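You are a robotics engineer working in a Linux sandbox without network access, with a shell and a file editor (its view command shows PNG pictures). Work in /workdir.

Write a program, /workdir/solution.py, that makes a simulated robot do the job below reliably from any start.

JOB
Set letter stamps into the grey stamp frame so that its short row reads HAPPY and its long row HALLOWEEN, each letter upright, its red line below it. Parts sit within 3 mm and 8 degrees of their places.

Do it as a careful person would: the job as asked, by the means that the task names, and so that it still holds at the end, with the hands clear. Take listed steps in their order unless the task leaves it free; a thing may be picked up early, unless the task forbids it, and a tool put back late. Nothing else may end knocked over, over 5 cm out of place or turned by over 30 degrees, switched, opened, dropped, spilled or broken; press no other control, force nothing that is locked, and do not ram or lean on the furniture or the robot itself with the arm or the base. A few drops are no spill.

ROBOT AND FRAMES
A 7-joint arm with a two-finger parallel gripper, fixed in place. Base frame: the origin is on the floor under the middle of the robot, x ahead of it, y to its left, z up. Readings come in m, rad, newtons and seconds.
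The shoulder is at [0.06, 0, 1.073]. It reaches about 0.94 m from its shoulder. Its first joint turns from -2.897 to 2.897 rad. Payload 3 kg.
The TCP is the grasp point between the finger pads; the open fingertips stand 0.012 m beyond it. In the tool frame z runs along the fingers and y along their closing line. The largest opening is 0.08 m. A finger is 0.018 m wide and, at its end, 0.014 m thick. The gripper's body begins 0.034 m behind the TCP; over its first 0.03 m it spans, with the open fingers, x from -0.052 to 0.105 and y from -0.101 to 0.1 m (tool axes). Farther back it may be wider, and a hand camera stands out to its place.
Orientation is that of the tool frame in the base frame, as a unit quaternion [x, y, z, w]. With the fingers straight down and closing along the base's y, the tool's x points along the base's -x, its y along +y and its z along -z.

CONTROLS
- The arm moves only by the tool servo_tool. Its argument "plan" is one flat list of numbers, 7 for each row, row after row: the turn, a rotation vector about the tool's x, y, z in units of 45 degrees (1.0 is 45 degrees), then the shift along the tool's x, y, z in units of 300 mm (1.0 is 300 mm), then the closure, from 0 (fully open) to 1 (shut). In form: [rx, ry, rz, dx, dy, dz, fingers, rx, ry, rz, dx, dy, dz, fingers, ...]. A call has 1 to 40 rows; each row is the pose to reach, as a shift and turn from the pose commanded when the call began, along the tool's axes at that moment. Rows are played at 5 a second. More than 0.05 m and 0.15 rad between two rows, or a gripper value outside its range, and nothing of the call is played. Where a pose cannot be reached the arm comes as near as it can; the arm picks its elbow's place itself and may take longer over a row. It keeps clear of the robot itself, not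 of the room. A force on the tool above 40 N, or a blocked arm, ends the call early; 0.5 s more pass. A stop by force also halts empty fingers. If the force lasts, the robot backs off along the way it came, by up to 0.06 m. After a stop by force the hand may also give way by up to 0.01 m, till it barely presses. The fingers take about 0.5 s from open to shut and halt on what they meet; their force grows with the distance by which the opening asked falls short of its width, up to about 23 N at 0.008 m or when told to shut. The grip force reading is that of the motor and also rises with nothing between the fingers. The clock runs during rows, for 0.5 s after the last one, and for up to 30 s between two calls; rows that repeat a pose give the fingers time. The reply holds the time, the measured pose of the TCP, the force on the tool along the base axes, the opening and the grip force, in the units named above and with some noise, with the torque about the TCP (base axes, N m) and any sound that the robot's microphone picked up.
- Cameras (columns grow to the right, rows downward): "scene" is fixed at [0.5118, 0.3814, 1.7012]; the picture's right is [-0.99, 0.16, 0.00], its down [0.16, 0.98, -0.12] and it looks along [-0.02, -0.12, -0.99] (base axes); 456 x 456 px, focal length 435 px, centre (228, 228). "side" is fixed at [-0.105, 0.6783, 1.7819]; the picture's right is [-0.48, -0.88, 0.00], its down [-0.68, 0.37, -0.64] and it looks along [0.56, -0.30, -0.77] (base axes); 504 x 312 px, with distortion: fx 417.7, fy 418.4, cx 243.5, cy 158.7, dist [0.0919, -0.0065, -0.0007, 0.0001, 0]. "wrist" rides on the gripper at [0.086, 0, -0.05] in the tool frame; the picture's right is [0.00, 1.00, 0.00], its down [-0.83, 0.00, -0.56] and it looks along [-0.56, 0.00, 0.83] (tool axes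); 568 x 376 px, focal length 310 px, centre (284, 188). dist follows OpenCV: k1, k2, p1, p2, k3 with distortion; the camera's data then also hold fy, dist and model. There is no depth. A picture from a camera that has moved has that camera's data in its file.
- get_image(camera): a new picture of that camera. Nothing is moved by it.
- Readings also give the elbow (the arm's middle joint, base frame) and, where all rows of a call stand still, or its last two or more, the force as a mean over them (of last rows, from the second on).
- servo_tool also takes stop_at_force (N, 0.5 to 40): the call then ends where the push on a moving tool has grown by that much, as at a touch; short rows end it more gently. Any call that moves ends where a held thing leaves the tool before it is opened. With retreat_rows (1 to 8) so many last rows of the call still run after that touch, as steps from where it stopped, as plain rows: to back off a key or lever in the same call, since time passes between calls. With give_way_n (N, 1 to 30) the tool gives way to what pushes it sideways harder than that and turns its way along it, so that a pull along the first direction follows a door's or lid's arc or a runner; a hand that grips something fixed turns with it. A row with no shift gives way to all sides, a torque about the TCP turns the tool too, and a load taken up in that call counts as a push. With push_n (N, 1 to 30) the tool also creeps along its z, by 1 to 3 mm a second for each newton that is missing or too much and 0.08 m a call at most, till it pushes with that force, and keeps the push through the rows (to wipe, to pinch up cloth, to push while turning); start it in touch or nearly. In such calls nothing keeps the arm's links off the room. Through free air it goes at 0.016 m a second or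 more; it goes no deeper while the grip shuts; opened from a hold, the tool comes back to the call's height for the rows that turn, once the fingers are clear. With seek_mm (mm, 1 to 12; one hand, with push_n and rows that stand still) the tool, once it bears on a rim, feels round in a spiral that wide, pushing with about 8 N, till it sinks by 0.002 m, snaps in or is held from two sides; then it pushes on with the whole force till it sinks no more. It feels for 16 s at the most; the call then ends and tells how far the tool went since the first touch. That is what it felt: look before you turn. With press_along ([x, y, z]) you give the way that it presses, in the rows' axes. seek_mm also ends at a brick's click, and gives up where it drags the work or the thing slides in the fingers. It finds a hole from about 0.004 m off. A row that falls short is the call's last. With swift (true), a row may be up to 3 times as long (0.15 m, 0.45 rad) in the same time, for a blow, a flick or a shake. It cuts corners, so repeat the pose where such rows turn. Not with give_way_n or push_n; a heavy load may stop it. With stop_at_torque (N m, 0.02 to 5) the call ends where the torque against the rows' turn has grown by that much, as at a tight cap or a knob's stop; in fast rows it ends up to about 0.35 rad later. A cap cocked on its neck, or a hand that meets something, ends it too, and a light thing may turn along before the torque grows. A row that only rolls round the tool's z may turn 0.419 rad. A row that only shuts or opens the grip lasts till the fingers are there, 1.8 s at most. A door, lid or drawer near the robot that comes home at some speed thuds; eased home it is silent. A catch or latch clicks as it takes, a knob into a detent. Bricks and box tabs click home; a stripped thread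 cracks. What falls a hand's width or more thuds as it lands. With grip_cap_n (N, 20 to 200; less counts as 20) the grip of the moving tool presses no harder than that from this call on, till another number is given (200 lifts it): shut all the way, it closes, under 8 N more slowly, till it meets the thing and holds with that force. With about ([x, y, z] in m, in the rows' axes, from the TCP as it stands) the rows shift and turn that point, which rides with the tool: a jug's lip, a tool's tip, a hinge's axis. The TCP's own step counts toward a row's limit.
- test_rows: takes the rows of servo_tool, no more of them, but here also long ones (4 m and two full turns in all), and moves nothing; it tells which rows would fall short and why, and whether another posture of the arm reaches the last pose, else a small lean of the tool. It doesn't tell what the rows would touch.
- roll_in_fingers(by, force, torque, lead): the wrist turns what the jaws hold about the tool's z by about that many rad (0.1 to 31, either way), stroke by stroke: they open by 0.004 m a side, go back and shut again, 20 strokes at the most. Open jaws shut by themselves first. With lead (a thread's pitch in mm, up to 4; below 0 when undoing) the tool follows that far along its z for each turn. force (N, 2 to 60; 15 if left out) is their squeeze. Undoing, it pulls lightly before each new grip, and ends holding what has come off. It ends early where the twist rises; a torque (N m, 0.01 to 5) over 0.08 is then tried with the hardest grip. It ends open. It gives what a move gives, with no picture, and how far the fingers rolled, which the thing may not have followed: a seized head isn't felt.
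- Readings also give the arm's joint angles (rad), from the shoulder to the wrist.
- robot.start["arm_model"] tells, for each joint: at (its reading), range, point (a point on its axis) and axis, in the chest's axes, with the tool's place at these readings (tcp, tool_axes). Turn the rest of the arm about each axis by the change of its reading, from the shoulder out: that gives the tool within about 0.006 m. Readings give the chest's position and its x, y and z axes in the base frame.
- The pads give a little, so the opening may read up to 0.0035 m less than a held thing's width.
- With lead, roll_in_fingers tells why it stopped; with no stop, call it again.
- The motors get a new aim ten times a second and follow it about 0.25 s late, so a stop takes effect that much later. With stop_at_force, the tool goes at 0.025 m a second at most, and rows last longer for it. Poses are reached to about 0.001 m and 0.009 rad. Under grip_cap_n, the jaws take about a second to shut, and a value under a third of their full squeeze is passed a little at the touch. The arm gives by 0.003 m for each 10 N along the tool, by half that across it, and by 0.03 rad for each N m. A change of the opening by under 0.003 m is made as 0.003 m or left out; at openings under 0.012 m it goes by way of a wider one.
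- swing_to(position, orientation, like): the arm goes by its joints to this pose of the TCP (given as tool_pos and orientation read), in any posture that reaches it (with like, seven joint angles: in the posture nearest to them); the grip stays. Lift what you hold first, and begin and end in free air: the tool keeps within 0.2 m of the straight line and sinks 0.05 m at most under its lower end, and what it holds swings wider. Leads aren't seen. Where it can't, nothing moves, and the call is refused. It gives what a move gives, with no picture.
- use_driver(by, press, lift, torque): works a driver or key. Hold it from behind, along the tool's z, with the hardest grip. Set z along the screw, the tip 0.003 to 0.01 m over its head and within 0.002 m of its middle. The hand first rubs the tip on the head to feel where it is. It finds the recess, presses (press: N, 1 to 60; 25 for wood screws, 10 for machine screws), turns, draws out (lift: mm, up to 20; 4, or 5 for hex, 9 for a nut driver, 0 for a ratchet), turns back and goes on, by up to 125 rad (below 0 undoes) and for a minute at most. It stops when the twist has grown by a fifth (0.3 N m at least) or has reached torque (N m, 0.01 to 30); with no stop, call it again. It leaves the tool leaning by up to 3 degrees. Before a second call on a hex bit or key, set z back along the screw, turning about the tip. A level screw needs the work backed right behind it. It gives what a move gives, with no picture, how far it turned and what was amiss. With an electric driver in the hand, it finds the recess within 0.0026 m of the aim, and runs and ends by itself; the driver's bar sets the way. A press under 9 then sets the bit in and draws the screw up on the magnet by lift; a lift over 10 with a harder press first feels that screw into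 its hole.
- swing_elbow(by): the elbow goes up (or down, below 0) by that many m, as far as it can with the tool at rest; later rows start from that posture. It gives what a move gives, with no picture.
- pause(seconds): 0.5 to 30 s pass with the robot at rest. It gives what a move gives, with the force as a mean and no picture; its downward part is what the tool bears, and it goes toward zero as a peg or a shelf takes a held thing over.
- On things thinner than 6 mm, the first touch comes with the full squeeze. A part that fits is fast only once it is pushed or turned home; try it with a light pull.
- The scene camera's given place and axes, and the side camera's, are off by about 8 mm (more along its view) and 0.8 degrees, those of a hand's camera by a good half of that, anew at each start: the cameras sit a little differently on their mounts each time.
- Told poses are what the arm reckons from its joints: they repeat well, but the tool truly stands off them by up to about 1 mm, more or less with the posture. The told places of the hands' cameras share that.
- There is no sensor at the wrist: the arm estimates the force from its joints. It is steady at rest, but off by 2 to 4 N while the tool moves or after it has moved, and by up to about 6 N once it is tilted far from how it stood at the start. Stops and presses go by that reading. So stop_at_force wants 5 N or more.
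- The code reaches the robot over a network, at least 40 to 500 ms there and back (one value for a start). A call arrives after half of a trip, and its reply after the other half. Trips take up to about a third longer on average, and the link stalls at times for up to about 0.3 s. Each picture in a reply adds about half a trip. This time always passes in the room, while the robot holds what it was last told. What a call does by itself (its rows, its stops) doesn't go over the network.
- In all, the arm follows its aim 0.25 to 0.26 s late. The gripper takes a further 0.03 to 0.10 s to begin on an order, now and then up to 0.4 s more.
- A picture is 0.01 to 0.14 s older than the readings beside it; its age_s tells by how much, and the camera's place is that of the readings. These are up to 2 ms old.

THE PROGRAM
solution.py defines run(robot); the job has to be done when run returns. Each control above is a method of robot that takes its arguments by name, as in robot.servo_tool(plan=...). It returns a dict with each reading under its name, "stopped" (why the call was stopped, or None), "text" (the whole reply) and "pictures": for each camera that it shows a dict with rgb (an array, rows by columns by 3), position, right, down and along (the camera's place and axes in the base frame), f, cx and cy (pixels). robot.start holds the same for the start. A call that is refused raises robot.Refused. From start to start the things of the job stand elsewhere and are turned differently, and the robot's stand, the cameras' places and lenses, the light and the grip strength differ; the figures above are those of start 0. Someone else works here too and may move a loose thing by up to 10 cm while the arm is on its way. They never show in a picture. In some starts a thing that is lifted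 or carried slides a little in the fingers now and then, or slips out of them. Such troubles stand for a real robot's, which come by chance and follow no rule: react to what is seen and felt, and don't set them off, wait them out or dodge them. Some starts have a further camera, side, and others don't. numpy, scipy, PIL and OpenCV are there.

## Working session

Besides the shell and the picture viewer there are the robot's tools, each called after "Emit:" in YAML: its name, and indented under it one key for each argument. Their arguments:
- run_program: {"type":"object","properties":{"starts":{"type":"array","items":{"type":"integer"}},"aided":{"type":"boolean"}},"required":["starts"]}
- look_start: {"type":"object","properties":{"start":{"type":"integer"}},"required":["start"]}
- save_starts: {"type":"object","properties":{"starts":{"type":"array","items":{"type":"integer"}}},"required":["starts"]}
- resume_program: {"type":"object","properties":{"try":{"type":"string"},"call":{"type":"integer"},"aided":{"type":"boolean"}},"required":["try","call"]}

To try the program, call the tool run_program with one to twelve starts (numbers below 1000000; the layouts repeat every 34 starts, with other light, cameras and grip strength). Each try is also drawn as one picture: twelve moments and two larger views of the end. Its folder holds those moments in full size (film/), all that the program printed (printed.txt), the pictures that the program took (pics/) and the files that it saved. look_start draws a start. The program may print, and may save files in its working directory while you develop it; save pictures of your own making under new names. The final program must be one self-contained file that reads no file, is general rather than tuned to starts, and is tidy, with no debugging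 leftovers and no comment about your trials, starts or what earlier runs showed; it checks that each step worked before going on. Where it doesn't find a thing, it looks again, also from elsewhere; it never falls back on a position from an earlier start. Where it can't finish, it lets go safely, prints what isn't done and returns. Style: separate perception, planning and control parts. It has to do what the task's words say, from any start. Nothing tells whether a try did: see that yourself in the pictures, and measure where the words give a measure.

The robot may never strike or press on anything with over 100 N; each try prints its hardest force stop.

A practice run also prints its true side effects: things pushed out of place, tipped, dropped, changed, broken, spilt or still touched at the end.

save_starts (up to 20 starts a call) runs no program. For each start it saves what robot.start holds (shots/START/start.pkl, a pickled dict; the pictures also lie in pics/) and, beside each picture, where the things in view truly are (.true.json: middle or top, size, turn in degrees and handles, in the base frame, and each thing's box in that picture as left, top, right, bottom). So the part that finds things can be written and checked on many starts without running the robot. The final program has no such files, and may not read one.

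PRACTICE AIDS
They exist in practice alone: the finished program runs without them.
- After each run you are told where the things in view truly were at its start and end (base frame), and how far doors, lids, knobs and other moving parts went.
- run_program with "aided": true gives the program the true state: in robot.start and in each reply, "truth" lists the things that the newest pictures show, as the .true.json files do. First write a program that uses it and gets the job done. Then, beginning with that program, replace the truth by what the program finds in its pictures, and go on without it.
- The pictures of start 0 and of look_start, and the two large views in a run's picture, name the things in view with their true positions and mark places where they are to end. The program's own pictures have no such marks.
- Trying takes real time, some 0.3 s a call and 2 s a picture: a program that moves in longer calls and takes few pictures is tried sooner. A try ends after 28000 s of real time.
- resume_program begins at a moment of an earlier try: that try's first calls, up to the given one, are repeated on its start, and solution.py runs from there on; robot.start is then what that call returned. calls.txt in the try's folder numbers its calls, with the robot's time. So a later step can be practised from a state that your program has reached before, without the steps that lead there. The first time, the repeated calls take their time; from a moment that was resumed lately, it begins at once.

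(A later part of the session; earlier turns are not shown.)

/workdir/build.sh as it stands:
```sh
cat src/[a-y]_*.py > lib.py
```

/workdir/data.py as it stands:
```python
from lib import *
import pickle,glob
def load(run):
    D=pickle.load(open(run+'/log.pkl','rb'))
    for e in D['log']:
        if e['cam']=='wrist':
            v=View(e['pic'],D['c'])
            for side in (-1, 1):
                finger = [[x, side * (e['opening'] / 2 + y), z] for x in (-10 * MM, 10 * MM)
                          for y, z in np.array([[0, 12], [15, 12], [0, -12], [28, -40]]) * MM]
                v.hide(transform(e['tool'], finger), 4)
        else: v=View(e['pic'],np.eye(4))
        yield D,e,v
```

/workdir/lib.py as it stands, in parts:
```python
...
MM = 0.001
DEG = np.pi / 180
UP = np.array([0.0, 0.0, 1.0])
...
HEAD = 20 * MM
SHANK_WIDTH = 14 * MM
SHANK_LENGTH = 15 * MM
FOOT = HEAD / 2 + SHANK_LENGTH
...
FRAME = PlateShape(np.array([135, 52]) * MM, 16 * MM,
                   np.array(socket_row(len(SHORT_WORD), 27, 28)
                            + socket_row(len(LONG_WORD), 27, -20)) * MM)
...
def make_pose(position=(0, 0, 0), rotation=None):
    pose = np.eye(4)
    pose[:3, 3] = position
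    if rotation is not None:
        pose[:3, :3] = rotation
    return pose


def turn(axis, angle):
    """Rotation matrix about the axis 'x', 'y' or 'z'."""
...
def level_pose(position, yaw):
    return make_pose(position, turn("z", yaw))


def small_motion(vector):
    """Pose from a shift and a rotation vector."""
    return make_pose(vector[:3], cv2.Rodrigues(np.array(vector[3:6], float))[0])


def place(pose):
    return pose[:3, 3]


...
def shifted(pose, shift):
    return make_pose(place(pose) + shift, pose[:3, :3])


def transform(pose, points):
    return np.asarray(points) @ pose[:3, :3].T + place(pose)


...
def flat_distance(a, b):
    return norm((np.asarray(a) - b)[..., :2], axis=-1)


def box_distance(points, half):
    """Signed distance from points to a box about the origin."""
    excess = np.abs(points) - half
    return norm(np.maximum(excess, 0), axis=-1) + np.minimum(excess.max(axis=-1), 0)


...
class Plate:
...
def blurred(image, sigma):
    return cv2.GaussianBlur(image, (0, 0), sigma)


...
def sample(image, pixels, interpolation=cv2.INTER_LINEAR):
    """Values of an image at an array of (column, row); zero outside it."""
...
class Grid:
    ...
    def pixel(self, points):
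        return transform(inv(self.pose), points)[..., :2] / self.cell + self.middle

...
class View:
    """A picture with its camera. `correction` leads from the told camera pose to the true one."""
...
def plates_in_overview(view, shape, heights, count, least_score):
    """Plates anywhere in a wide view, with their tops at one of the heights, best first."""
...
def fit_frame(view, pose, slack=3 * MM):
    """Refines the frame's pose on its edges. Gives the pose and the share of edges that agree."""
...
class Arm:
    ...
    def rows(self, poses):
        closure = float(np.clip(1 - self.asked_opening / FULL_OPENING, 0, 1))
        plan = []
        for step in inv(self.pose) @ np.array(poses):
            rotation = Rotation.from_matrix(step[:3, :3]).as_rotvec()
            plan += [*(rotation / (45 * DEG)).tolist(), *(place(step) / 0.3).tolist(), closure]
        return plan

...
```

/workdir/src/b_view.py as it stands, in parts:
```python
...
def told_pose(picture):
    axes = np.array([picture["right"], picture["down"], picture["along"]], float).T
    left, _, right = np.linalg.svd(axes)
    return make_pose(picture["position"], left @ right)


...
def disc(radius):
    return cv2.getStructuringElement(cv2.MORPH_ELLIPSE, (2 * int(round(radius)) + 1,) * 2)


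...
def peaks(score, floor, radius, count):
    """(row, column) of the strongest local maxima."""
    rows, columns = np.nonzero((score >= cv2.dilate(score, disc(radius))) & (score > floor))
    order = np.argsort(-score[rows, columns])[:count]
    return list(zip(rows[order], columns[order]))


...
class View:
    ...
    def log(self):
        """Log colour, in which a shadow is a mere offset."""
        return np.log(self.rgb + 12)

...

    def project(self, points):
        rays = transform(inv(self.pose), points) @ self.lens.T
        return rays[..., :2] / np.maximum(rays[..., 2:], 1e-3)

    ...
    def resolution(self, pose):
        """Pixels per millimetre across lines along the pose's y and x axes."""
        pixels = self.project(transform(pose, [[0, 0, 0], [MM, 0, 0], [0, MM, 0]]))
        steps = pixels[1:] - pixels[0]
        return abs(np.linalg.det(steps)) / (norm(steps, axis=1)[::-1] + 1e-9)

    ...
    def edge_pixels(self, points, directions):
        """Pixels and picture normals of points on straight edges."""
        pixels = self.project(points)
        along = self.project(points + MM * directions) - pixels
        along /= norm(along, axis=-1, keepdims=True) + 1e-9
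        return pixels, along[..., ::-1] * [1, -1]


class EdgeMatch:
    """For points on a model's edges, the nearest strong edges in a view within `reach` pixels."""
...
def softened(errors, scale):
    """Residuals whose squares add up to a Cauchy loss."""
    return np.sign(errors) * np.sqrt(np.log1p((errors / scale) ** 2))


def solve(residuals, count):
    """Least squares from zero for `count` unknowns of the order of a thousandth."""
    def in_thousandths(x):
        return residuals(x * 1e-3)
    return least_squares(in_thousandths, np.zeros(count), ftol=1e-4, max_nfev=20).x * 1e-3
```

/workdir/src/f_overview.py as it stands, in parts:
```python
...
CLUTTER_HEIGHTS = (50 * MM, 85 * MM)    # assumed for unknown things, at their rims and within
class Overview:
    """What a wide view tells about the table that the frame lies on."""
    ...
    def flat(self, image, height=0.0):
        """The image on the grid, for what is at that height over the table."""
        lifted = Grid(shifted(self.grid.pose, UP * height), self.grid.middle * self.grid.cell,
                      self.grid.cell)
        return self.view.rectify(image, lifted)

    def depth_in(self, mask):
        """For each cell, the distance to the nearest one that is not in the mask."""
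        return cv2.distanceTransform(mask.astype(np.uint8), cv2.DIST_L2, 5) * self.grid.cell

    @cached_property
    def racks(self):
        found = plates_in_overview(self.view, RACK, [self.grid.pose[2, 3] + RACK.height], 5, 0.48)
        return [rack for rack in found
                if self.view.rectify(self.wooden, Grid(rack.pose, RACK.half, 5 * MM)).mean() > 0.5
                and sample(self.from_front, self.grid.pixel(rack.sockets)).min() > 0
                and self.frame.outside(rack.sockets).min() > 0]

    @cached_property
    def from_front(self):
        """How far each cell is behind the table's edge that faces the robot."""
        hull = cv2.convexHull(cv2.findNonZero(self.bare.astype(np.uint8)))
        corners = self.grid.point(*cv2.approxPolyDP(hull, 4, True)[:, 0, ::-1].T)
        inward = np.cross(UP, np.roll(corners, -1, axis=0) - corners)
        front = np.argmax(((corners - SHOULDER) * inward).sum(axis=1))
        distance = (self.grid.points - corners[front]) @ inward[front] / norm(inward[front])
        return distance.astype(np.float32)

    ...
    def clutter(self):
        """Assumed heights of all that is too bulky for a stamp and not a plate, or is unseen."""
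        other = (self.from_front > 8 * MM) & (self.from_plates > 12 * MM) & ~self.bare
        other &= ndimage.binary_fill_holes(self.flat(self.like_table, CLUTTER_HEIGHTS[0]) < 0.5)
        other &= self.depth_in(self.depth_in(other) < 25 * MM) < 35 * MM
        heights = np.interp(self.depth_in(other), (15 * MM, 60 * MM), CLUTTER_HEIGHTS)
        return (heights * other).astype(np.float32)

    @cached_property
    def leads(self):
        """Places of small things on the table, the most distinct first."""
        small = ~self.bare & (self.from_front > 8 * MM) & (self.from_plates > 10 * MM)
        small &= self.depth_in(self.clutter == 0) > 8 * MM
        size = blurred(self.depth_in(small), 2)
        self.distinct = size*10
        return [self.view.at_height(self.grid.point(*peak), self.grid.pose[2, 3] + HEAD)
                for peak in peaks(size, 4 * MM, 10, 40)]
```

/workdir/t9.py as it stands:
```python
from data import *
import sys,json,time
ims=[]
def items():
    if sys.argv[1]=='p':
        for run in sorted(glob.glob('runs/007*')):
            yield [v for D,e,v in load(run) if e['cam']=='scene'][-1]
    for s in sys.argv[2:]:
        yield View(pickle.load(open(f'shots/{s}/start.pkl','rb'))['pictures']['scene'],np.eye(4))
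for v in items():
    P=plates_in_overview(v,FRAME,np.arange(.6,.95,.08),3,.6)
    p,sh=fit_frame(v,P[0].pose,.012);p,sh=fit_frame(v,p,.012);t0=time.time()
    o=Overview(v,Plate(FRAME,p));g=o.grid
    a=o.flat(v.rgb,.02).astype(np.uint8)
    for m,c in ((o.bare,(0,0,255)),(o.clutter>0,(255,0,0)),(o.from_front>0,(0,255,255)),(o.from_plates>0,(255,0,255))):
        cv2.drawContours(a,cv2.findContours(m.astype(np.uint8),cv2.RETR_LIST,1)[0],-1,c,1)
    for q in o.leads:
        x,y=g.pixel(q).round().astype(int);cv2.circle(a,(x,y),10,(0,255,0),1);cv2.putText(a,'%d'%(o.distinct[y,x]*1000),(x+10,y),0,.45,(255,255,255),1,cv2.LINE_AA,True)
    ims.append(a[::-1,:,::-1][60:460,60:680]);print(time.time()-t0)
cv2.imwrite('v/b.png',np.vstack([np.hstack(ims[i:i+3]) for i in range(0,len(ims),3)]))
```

View /workdir/v/b.png

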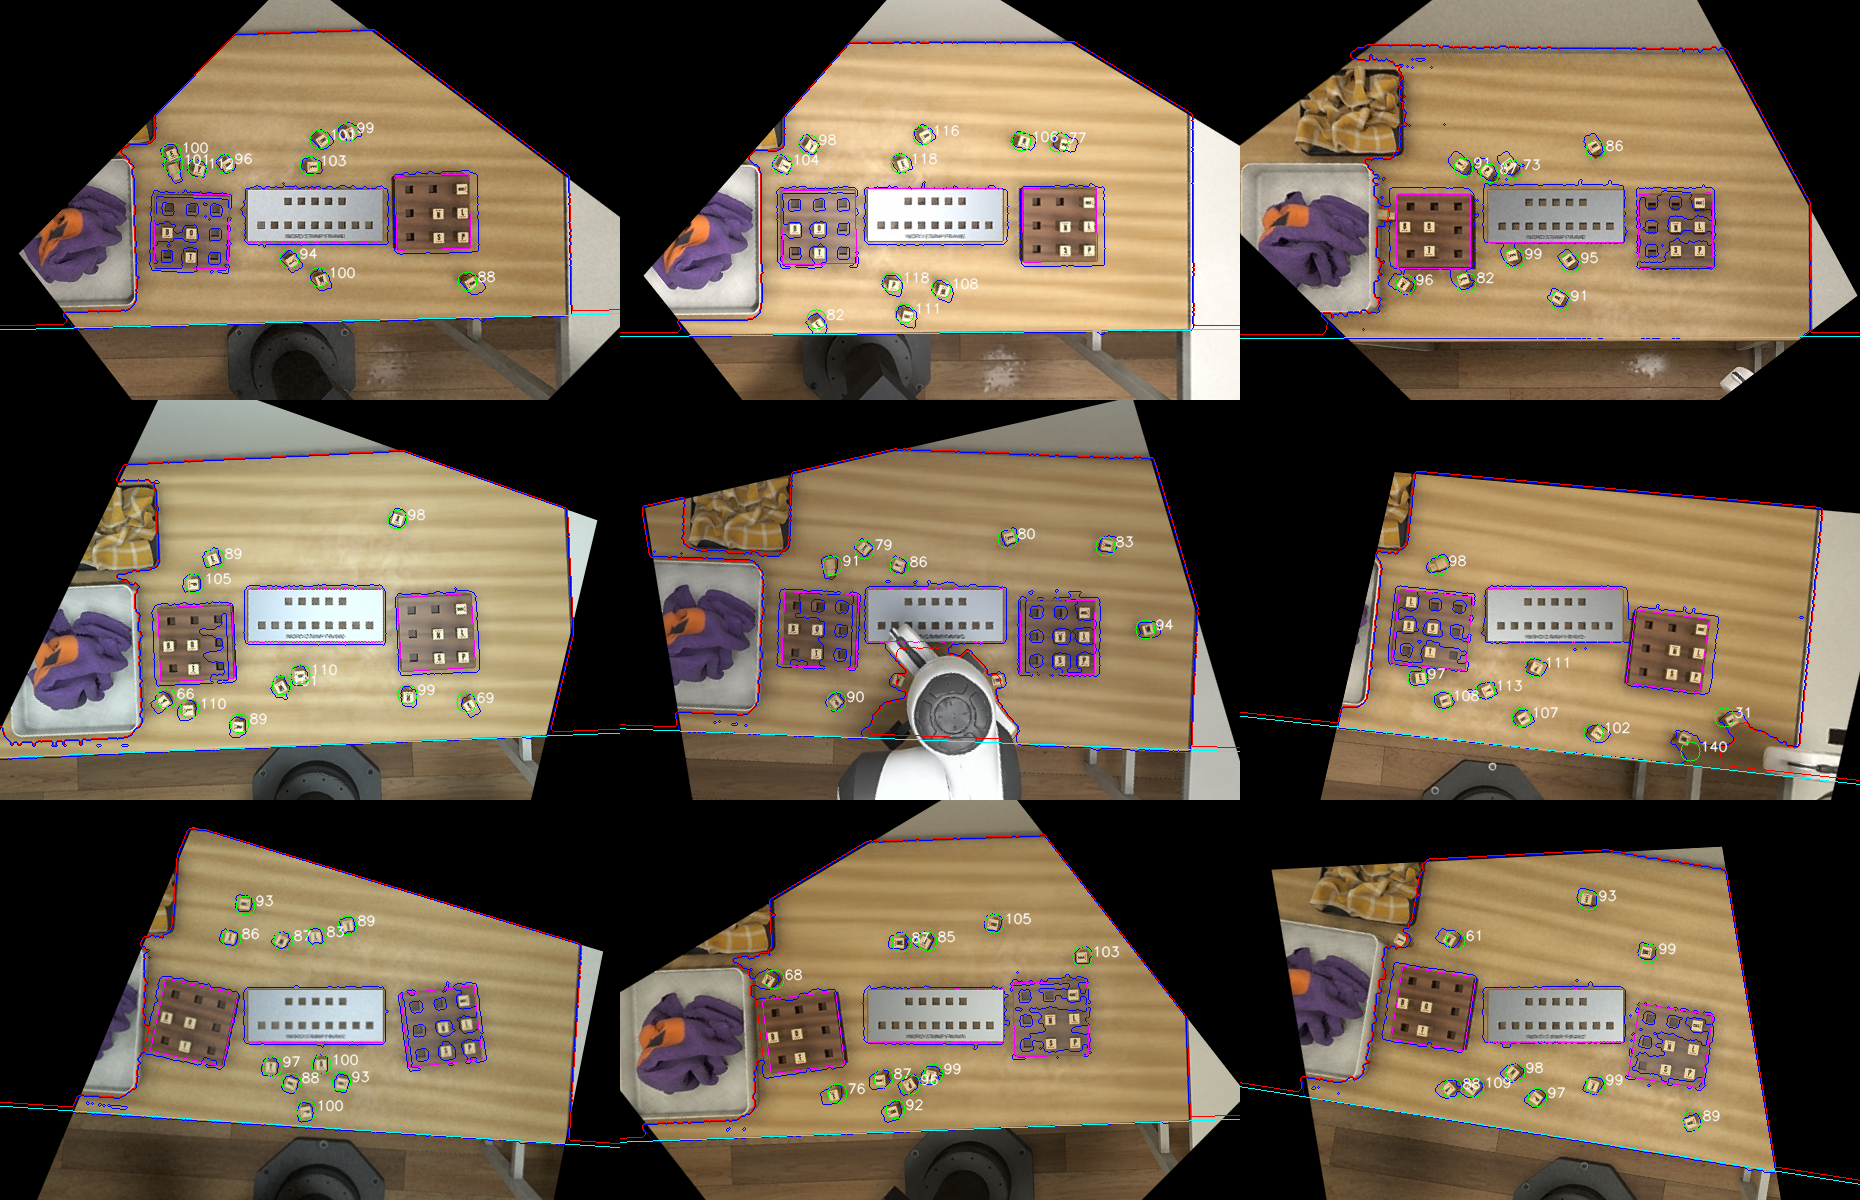

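```bash
cd /workdir; python3 - <<'EOF'
s=open('/workdir/src/f_overview.py').read()
a=s.index("        other = (self.from_front");b=s.index("        heights = np.interp")
s=s[:a]+'''        other = (self.from_front > 8 * MM) & (self.from_plates > 12 * MM) & ~self.bare
        core = self.depth_in(other) > 25 * MM
        foreign = self.flat(self.wooden) + self.flat(self.wooden, CLUTTER_HEIGHTS[0]) < 0.5
        other = core | (other & foreign & (self.depth_in(~core) < 35 * MM))
        other = self.depth_in(self.depth_in(~other) < 12 * MM) > 12 * MM
'''+s[b:]
s=s.replace("small &= self.depth_in(self.clutter == 0) > 8 * MM","small &= (self.depth_in(self.clutter == 0) > 4 * MM) & (blurred(self.flat(self.wooden), 3) > 0.5)")
open('/workdir/src/f_overview.py','w').write(s)
EOF
sh build.sh; python3 t9.py p 15 20 3 9 18 >/dev/null
cat > t10.py <<'EOF'
from data import *
import json
for s in range(34):
    v=View(pickle.load(open(f'shots/{s}/start.pkl','rb'))['pictures']['scene'],np.eye(4))
    T=json.load(open(f'shots/{s}/pics/000_scene.true.json'))['things']
    P=plates_in_overview(v,FRAME,np.arange(.6,.95,.08),3,.6)
    p,sh=fit_frame(v,P[0].pose,.012);p,sh=fit_frame(v,p,.012)
    F=level_pose(T[0]['centre'][:2]+[.756],T[0]['yaw']*DEG)
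    v.correction=inv(v.told)@F@inv(p)@v.told
    o=Overview(v,Plate(FRAME,F))
    L=np.array(o.leads);S=np.array([t['centre'] for t in T if 'letter' in t['name'] and t['centre'][2]<.76])
    d=flat_distance(L[:,None],S[None])
    print(s,'racks',len(o.racks),'leads',len(L),'true',len(S),'missed',[(transform(inv(F),q)[:2]*1000).astype(int).tolist() for q in S[d.min(0)>.022]],'err %.0f'%(np.median(d.min(0))*1000),'extra',[(transform(inv(F),q)[:2]*1000).astype(int).tolist() for q in L[d.min(1)>.025]],'front %.0f'%(1000*sample(o.from_front,o.grid.pixel(place(F)))))
EOF
python3 t10.py
```

```text
0 racks 2 leads 10 true 10 missed [] err 1 extra [] front 256
1 racks 2 leads 21 true 10 missed [[-281, 84]] err 4 extra [[251, -259], [185, -255], [181, -124], [-181, -224], [175, -195], [161, -161], [83, -232], [431, -207], [212, -203], [226, -167], [359, -208], [138, -252]] front 269
2 racks 2 leads 10 true 10 missed [] err 4 extra [] front 246
3 racks 2 leads 12 true 10 missed [] err 2 extra [[-333, -30], [-307, 163]] front 224
4 racks 2 leads 11 true 10 missed [] err 2 extra [[-192, -226]] front 245
5 racks 2 leads 40 true 10 missed [[15, -156], [82, -201], [9, -109]] err 2 extra [[-235, -216], [-582, -226], [-580, -226], [-578, -226], [-576, -226], [-529, -224], [-527, -224], [-525, -224], [-523, -224], [-505, -224], [-503, -224], [-501, -224], [-499, -224], [-452, -222], [-450, -222], [-448, -222], [-446, -222], [-521, -224], [-519, -224], [-517, -224], [-515, -224], [-513, -224], [-511, -224], [-509, -224], [-507, -224], [-431, -222], [-433, -222], [-435, -222], [-436, -222], [-438, -222], [-440, -222], [-442, -222], [-444, -222]] front 231
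6 racks 2 leads 12 true 10 missed [] err 2 extra [[-368, 129], [-321, 135]] front 226
7 racks 2 leads 17 true 10 missed [] err 3 extra [[38, -164], [101, -227], [30, -231], [79, -180], [-396, 82], [-363, 256], [-330, 260]] front 260
8 racks 2 leads 11 true 10 missed [] err 2 extra [[-424, -230]] front 246
9 racks 2 leads 14 true 10 missed [] err 3 extra [[-343, -73], [-347, -22], [-400, 113], [-324, 201]] front 231
10 racks 2 leads 12 true 10 missed [] err 4 extra [[-323, 119], [-368, 113]] front 246
11 racks 2 leads 16 true 10 missed [] err 1 extra [[-681, -163], [-673, -114], [-379, 149], [-298, 218], [-343, 151], [-294, 253]] front 237
12 racks 2 leads 17 true 10 missed [] err 4 extra [[-212, -120], [-149, -114], [-71, -75], [-137, -73], [16, -206], [48, -65], [75, -65]] front 236
13 racks 2 leads 10 true 10 missed [] err 3 extra [] front 227
14 racks 2 leads 15 true 10 missed [] err 3 extra [[-461, 262], [-363, 268], [461, 344], [-285, 277], [198, 68]] front 240
15 racks 2 leads 16 true 10 missed [[-14, -103]] err 3 extra [[-113, -220], [-482, 148], [-96, -185], [-482, 197], [-319, 124], [13, -69], [-388, 130]] front 251
16 racks 2 leads 20 true 10 missed [] err 3 extra [[77, -211], [-5, -148], [47, -234], [-28, -191], [49, -160], [-371, 109], [-334, 284], [-339, 117], [-406, -215], [-467, -211]] front 263
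17 racks 2 leads 10 true 10 missed [] err 4 extra [] front 212
18 racks 2 leads 12 true 10 missed [] err 2 extra [[-274, 245], [-335, 81]] front 240
19 racks 2 leads 15 true 10 missed [] err 2 extra [[-345, -61], [-308, 213], [-388, 131], [-327, 138], [-308, 242]] front 230
20 racks 2 leads 13 true 9 missed [[340, -207], [247, -245]] err 3 extra [[270, -271], [325, -277], [395, -294], [399, -241], [-325, 128]] front 270
21 racks 2 leads 10 true 10 missed [] err 1 extra [] front 244
22 racks 2 leads 15 true 10 missed [] err 4 extra [[-304, 263], [-329, 112], [-364, 106], [-347, 286], [-304, 198]] front 245
23 racks 2 leads 40 true 10 missed [[-198, -205]] err 3 extra [[-139, -230], [-149, -195], [-723, -221], [-721, -221], [-725, -221], [-729, -221], [-719, -221], [-694, -221], [-705, -221], [-707, -221], [-713, -221], [-715, -221], [-709, -221], [-711, -221], [-701, -221], [-703, -221], [-696, -221], [-697, -221], [-699, -221], [-727, -221], [-717, -221], [-650, -223], [-649, -223], [-333, 282], [-408, 282], [-480, 198], [-484, 141], [-286, 182], [-288, 276], [-308, 109]] front 257
24 racks 2 leads 10 true 10 missed [] err 2 extra [] front 253
25 racks 2 leads 10 true 10 missed [] err 2 extra [] front 236
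26 racks 2 leads 15 true 10 missed [] err 2 extra [[-364, 121], [-323, 123], [-297, 213], [-297, 282], [-338, -7]] front 242
27 racks 2 leads 12 true 10 missed [] err 3 extra [[-371, 122], [-330, 130]] front 239
28 racks 2 leads 14 true 10 missed [] err 2 extra [[-670, -40], [-668, -15], [-417, 167], [-348, 153]] front 242
29 racks 2 leads 13 true 10 missed [] err 3 extra [[-331, -59], [-378, 46], [-341, 52]] front 255
30 racks 2 leads 14 true 10 missed [] err 2 extra [[44, -209], [140, -113], [189, -122], [222, -207]] front 243
31 racks 2 leads 23 true 10 missed [[270, -148]] err 4 extra [[236, -72], [114, -178], [110, -157], [232, -102], [165, -180], [255, -176], [306, -174], [257, -176], [304, -174], [208, -178], [177, -149], [228, -131], [437, -72], [380, -170]] front 210
32 racks 2 leads 23 true 10 missed [] err 4 extra [[-394, -140], [-464, 226], [-451, -136], [-453, -136], [-500, -128], [-502, -128], [-574, -116], [-576, -116], [-537, -122], [-539, -122], [-394, 210], [-635, 192], [-321, 189]] front 231
33 racks 2 leads 14 true 10 missed [[-210, -189]] err 4 extra [[-209, -220], [-342, 287], [-393, 291], [-373, 122], [-307, 287]] front 255
```

View /workdir/v/b.png

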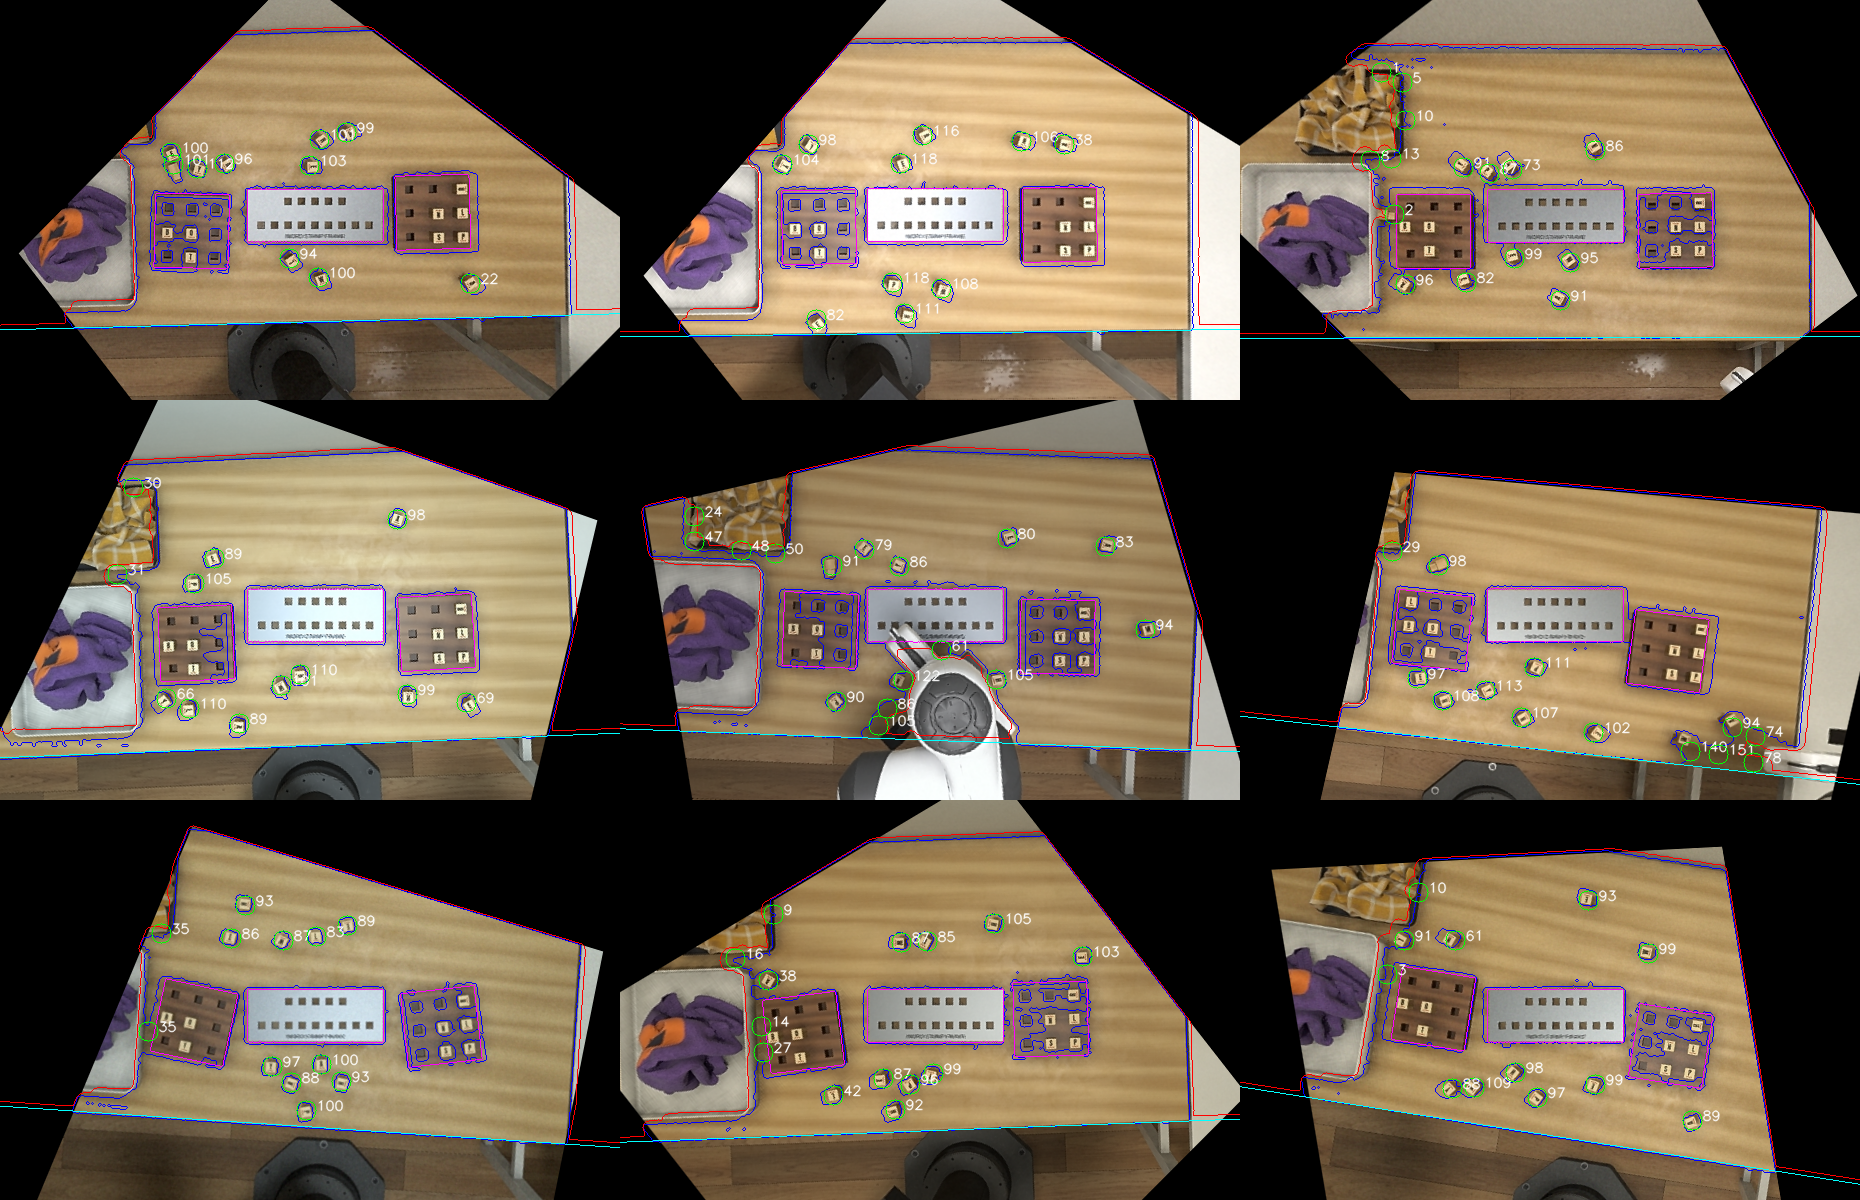

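```bash
cd /workdir; python3 - <<'EOF'
s=open('/workdir/src/f_overview.py').read()
s=s.replace("        self.distinct = size*10\n","")
s=s.replace("        small &= (self.depth_in(self.clutter == 0) > 4 * MM) & (blurred(self.flat(self.wooden), 3) > 0.5)\n","        small &= self.depth_in(self.clutter == 0) > 4 * MM\n        small &= blurred(self.flat(self.wooden), 3) > 0.4\n")
open('/workdir/src/f_overview.py','w').write(s)
s=open('/workdir/src/b_view.py').read()
s=s.replace('''    rows, columns = np.nonzero((score >= cv2.dilate(score, disc(radius))) & (score > floor))
    order = np.argsort(-score[rows, columns])[:count]
    return list(zip(rows[order], columns[order]))
''','''    cells = np.argwhere((score >= cv2.dilate(score, disc(radius))) & (score > floor))
    cells, found = cells[np.argsort(-score[tuple(cells.T)])], []
    while len(cells) and len(found) < count:
        found.append(tuple(cells[0]))
        cells = cells[norm(cells - cells[0], axis=1) > radius]
    return found
''')
s=s.replace('''    def project(self, points):''','''    @cached_property
    def edge_field(self):
        """Sharp edges as vectors up to 1 long, at twice the angle of their normals."""
        detail = blurred(self.log, 0.9) - blurred(self.log, 3.5)
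        dy, dx = np.gradient(detail, axis=(0, 1))
        tensor = blurred(np.dstack([(dx * dx - dy * dy).mean(axis=2), (2 * dx * dy).mean(axis=2),
                                    (dx * dx + dy * dy).mean(axis=2)]), 1.0)
        return tensor[..., :2] / (cv2.dilate(tensor[..., 2], disc(3))[..., None] + 1e-4)

    def project(self, points):''')
open('/workdir/src/b_view.py','w').write(s)
EOF
cat > src/e_stamps.py <<'EOF'
# ======================================================================================
# Perception: stamps by their edges, in the hand or fallen over
# ======================================================================================

STAMP_BOXES = [(np.zeros(3), np.full(3, HEAD / 2)),
               (UP * (SHANK_LENGTH / 2 - FOOT), np.array([SHANK_WIDTH, SHANK_WIDTH, SHANK_LENGTH]) / 2)]
STAMP_CORNERS = np.array([centre + half * signs for centre, half in STAMP_BOXES
                          for signs in product((-1, 1), repeat=3)])
STAMP_EDGES = np.array([[*(centre + half * np.insert(signs, axis, fraction)), *np.eye(3)[axis]]
                        for (centre, half), axis in product(STAMP_BOXES, range(3))
                        for signs in product((-1.0, 1.0), repeat=2)
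                        for fraction in np.linspace(-0.7, 0.7, round(half[axis] / (2.2 * MM)))])


def visible_edges(view, pose):
    """Points and directions along those edges of a stamp that it doesn't hide itself."""
    points, directions = np.hsplit(STAMP_EDGES, 2)
    sight = transform(inv(pose), place(view.pose)) - points
    sight /= norm(sight, axis=1, keepdims=True)
    rays = points + sight * np.array([0.5, 2, 4, 7, 11, 16, 22])[:, None, None] * MM
    free = np.min([box_distance(rays - centre, half) for centre, half in STAMP_BOXES], (0, 1)) > 0
    return points[free], directions[free]


def search_stamp(views, poses, shifts, step):
    """Tries each pose with each shift. Gives the best one and its agreement with the views' edges."""
    scores = np.zeros((len(poses), len(shifts)))
    for view in views:
        sigma = max(0.4 * step / MM * view.resolution(make_pose(place(poses[0]))).max(), 0.5)
        edges = blurred(view.edge_field * view.clear[..., None], sigma)
        to_camera = view.lens @ inv(view.pose)[:3]
        moves = (shifts @ to_camera[:, :3].T).astype(np.float32)[:, None]
        for pose, score in zip(poses, scores):
            points, directions = visible_edges(view, pose)
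            points = transform(pose, points)
            x, y = view.edge_pixels(points, directions @ pose[:3, :3].T)[1].T
            rays = transform(to_camera, points).astype(np.float32) + moves
            found = sample(edges, rays[..., :2] / rays[..., 2:]).reshape(len(shifts), -1)
            score += found @ np.column_stack([x * x - y * y, 2 * x * y]).ravel() / len(points)
    pose, shift = np.unravel_index(scores.argmax(), scores.shape)
    return shifted(poses[pose], shifts[shift]), scores.max() / len(views)


def fit_stamp(views, pose, axes, slack):
    """Refines a stamp's pose, with this slack along and about the axes. Gives it and its fit."""
    def moved(x):
        pivot = make_pose(place(pose), axes)
        return pivot @ small_motion(x) @ inv(pivot) @ pose

    def residuals(x):
        errors = np.concatenate([match.errors(moved(change + x)) for match in matches])
        return np.r_[softened(errors, reach / 4), (change + x) / slack]
    change = np.zeros(6)
    for reach in (4, 3, 2.5):
        matches = [EdgeMatch(view, moved(change), *visible_edges(view, moved(change)), reach)
                   for view in views]
        change = change + solve(residuals, 6)
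    agreeing = sum(match.agreeing(moved(change), 1.0).sum() for match in matches)
    return moved(change), agreeing / max(sum(match.visible.sum() for match in matches), 20 * len(views))


def lattice(*spans):
    return np.array(list(product(*spans)), float)


EOF
sh build.sh; cat > vis.py <<'EOF'
from data import *
def crop(v,pose,r=55,s=4,others=()):
    c=v.project(transform(pose,[0,0,-.007])).round()
    M=np.array([[s,0,-(c[0]-r)*s],[0,s,-(c[1]-r)*s]],float)
    im=cv2.warpAffine(v.rgb,M,(2*r*s,2*r*s),flags=cv2.INTER_CUBIC)
    im=np.clip(im/np.percentile(im,97)*240,0,255).astype(np.uint8)
    for p,col in [(o,(255,0,0)) for o in others]+[(pose,(0,255,0))]:
        for q in v.project(transform(p,visible_edges(v,p)[0])):
            cv2.circle(im,tuple(((q-c+r)*s).round().astype(int).tolist()),1,col,-1)
    return im[...,::-1]
def sheet(ims,out,cols=4):
    ims=list(ims)+[ims[0]*0]*(-len(ims)%cols)
    cv2.imwrite(out,np.vstack([np.hstack(ims[i:i+cols]) for i in range(0,len(ims),cols)]))
def loadpic(f,c=np.eye(4)):
    import json
    j=json.load(open(f[:-4]+'.json'));j['rgb']=cv2.imread(f)[...,::-1]
    return View(j,c)
EOF
ls runs/008_start7/pics | grep wrist.png; cat runs/008_start7/pics/001_wrist.json
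cat > t11.py <<'EOF'
from vis import *
import time
ims=[]
D7=pickle.load(open('runs/007_start7/log.pkl','rb'))
d0=pickle.load(open('shots/0/start.pkl','rb'))
m0=inv(make_pose(d0['tool_pos'],Rotation.from_quat(d0['orientation']).as_matrix()))@told_pose(d0['pictures']['wrist'])
c0=np.load('c0.npy');c0=c0 if c0.shape==(4,4) else small_motion(c0)
for files,c,m in ((sorted(glob.glob('runs/008_start7/pics/*wrist.png'))[2:],D7['c'],D7['mount']),([f'runs/005_start0/pics/0{k}_wrist.png' for k in (14,18,21,23,29,32)],c0,m0)):
    for f in files:
        v=loadpic(f,c);tool=v.told@inv(m);t0=time.time()
        H=make_pose([0,0,.005],turn('x',np.pi))
        P=[tool@make_pose(place(H),turn('y',a*DEG)@H[:3,:3]) for a in range(-24,25,4)]
        sh=lattice(np.arange(-7,7.1,.7),[-.7,0,.7],np.arange(-4.2,11,.7))*MM@tool[:3,:3].T
        p,s=search_stamp([v],P,sh,.7*MM)
        q,a=fit_stamp([v],p,tool[:3,:3],np.array([.003,.001,.003,.003,.1,.005]))
        out=''
        for x in (p,q):
            h=inv(tool)@x;out+=' %s foot %s rot %s'%((place(h)*1000).round(1),(transform(h,-UP*FOOT)*1000).round(1),(cv2.Rodrigues(h[:3,:3]@H[:3,:3].T)[0].ravel()/DEG).round(1))
        print(f[-13:-10],'%.2f %.2f'%(s,a),out,'%.1fs'%(time.time()-t0))
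        ims.append(crop(v,q,75,3))
sheet(ims,'v/a.png')
EOF
python3 t11.py
```

```text
000_wrist.png
001_wrist.png
069_wrist.png
090_wrist.png
121_wrist.png
145_wrist.png
163_wrist.png
193_wrist.png
{"position": [0.3784, 0.2818, 1.0767], "right": [-0.0012, 1.0, -0.0002], "down": [0.8264, 0.0012, 0.5631], "along": [0.5631, 0.0004, -0.8264], "f": 310.5, "cx": 284.0, "cy": 188.0, "age_s": 0.088}069 0.44 0.62  [-4.2  0.   8.5] foot [-12.8   0.   32. ] rot [  0. -20.   0.] [-3.  -0.   7.9] foot [-11.7  -0.   31.3] rot [  0.  -20.4   0. ] 0.1s
090 0.43 0.86  [-4.2  0.   7.8] foot [-4.2  0.  32.8] rot [0. 0. 0.] [-3.7  0.   7.4] foot [-4.1  0.  32.4] rot [-0.  -1.  -0.1] 0.1s
121 0.49 0.93  [-4.9 -0.   7.8] foot [-4.9 -0.  32.8] rot [0. 0. 0.] [-3.8  0.1  7.4] foot [-3.8  0.1 32.4] rot [-0.1 -0.1 -0.1] 0.1s
145 0.45 0.85  [-2.8  0.   6.4] foot [-4.5  0.  31.3] rot [ 0. -4.  0.] [-3.3  0.   6.8] foot [-4.5  0.1 31.8] rot [-0.  -2.6 -0.1] 0.1s
163 0.44 0.82  [-4.2  0.   7.1] foot [-5.9  0.  32. ] rot [ 0. -4.  0.] [-3.7  0.   7.2] foot [-4.5  0.1 32.2] rot [-0.  -1.8 -0.2] 0.1s
193 0.45 0.91  [-4.2  0.   7.8] foot [-4.2  0.  32.8] rot [0. 0. 0.] [-3.6  0.   7.3] foot [-3.6  0.  32.3] rot [-0.  -0.  -0.2] 0.1s
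014 0.34 0.81  [-2.8  0.7  6.4] foot [-2.8  0.7 31.4] rot [0. 0. 0.] [-1.9  0.4  5.9] foot [-1.7  0.3 30.9] rot [ 0.1  0.4 -0.2] 0.1s
018 0.37 0.83  [-3.5  0.7  7.1] foot [-3.5  0.7 32.1] rot [0. 0. 0.] [-1.9  0.4  6. ] foot [-1.8  0.2 31. ] rot [ 0.2  0.2 -0.1] 0.1s
021 0.41 0.79  [-1.4  0.   5.7] foot [-1.4  0.  30.7] rot [0. 0. 0.] [-1.4  0.3  5.8] foot [-1.1  0.2 30.8] rot [ 0.2  0.6 -0.1] 0.1s
023 0.44 0.89  [0.7 0.  5. ] foot [ 0.7  0.  30. ] rot [0. 0. 0.] [-1.7  0.3  5.8] foot [-1.5  0.2 30.8] rot [ 0.2  0.3 -0.1] 0.1s
029 0.36 0.61  [ 4.2  0.  12.7] foot [14.4  0.  35.5] rot [ 0. 24. -0.] [ 4.9  0.2 11.8] foot [15.1  0.1 34.6] rot [ 0.1 24.1 -0.1] 0.1s
032 0.32 0.78  [-3.5  0.7  7.1] foot [-5.2  0.7 32. ] rot [-0. -4.  0.] [-1.9  0.3  6. ] foot [-3.   0.3 31. ] rot [ 0.1 -2.5 -0. ] 0.1s
```

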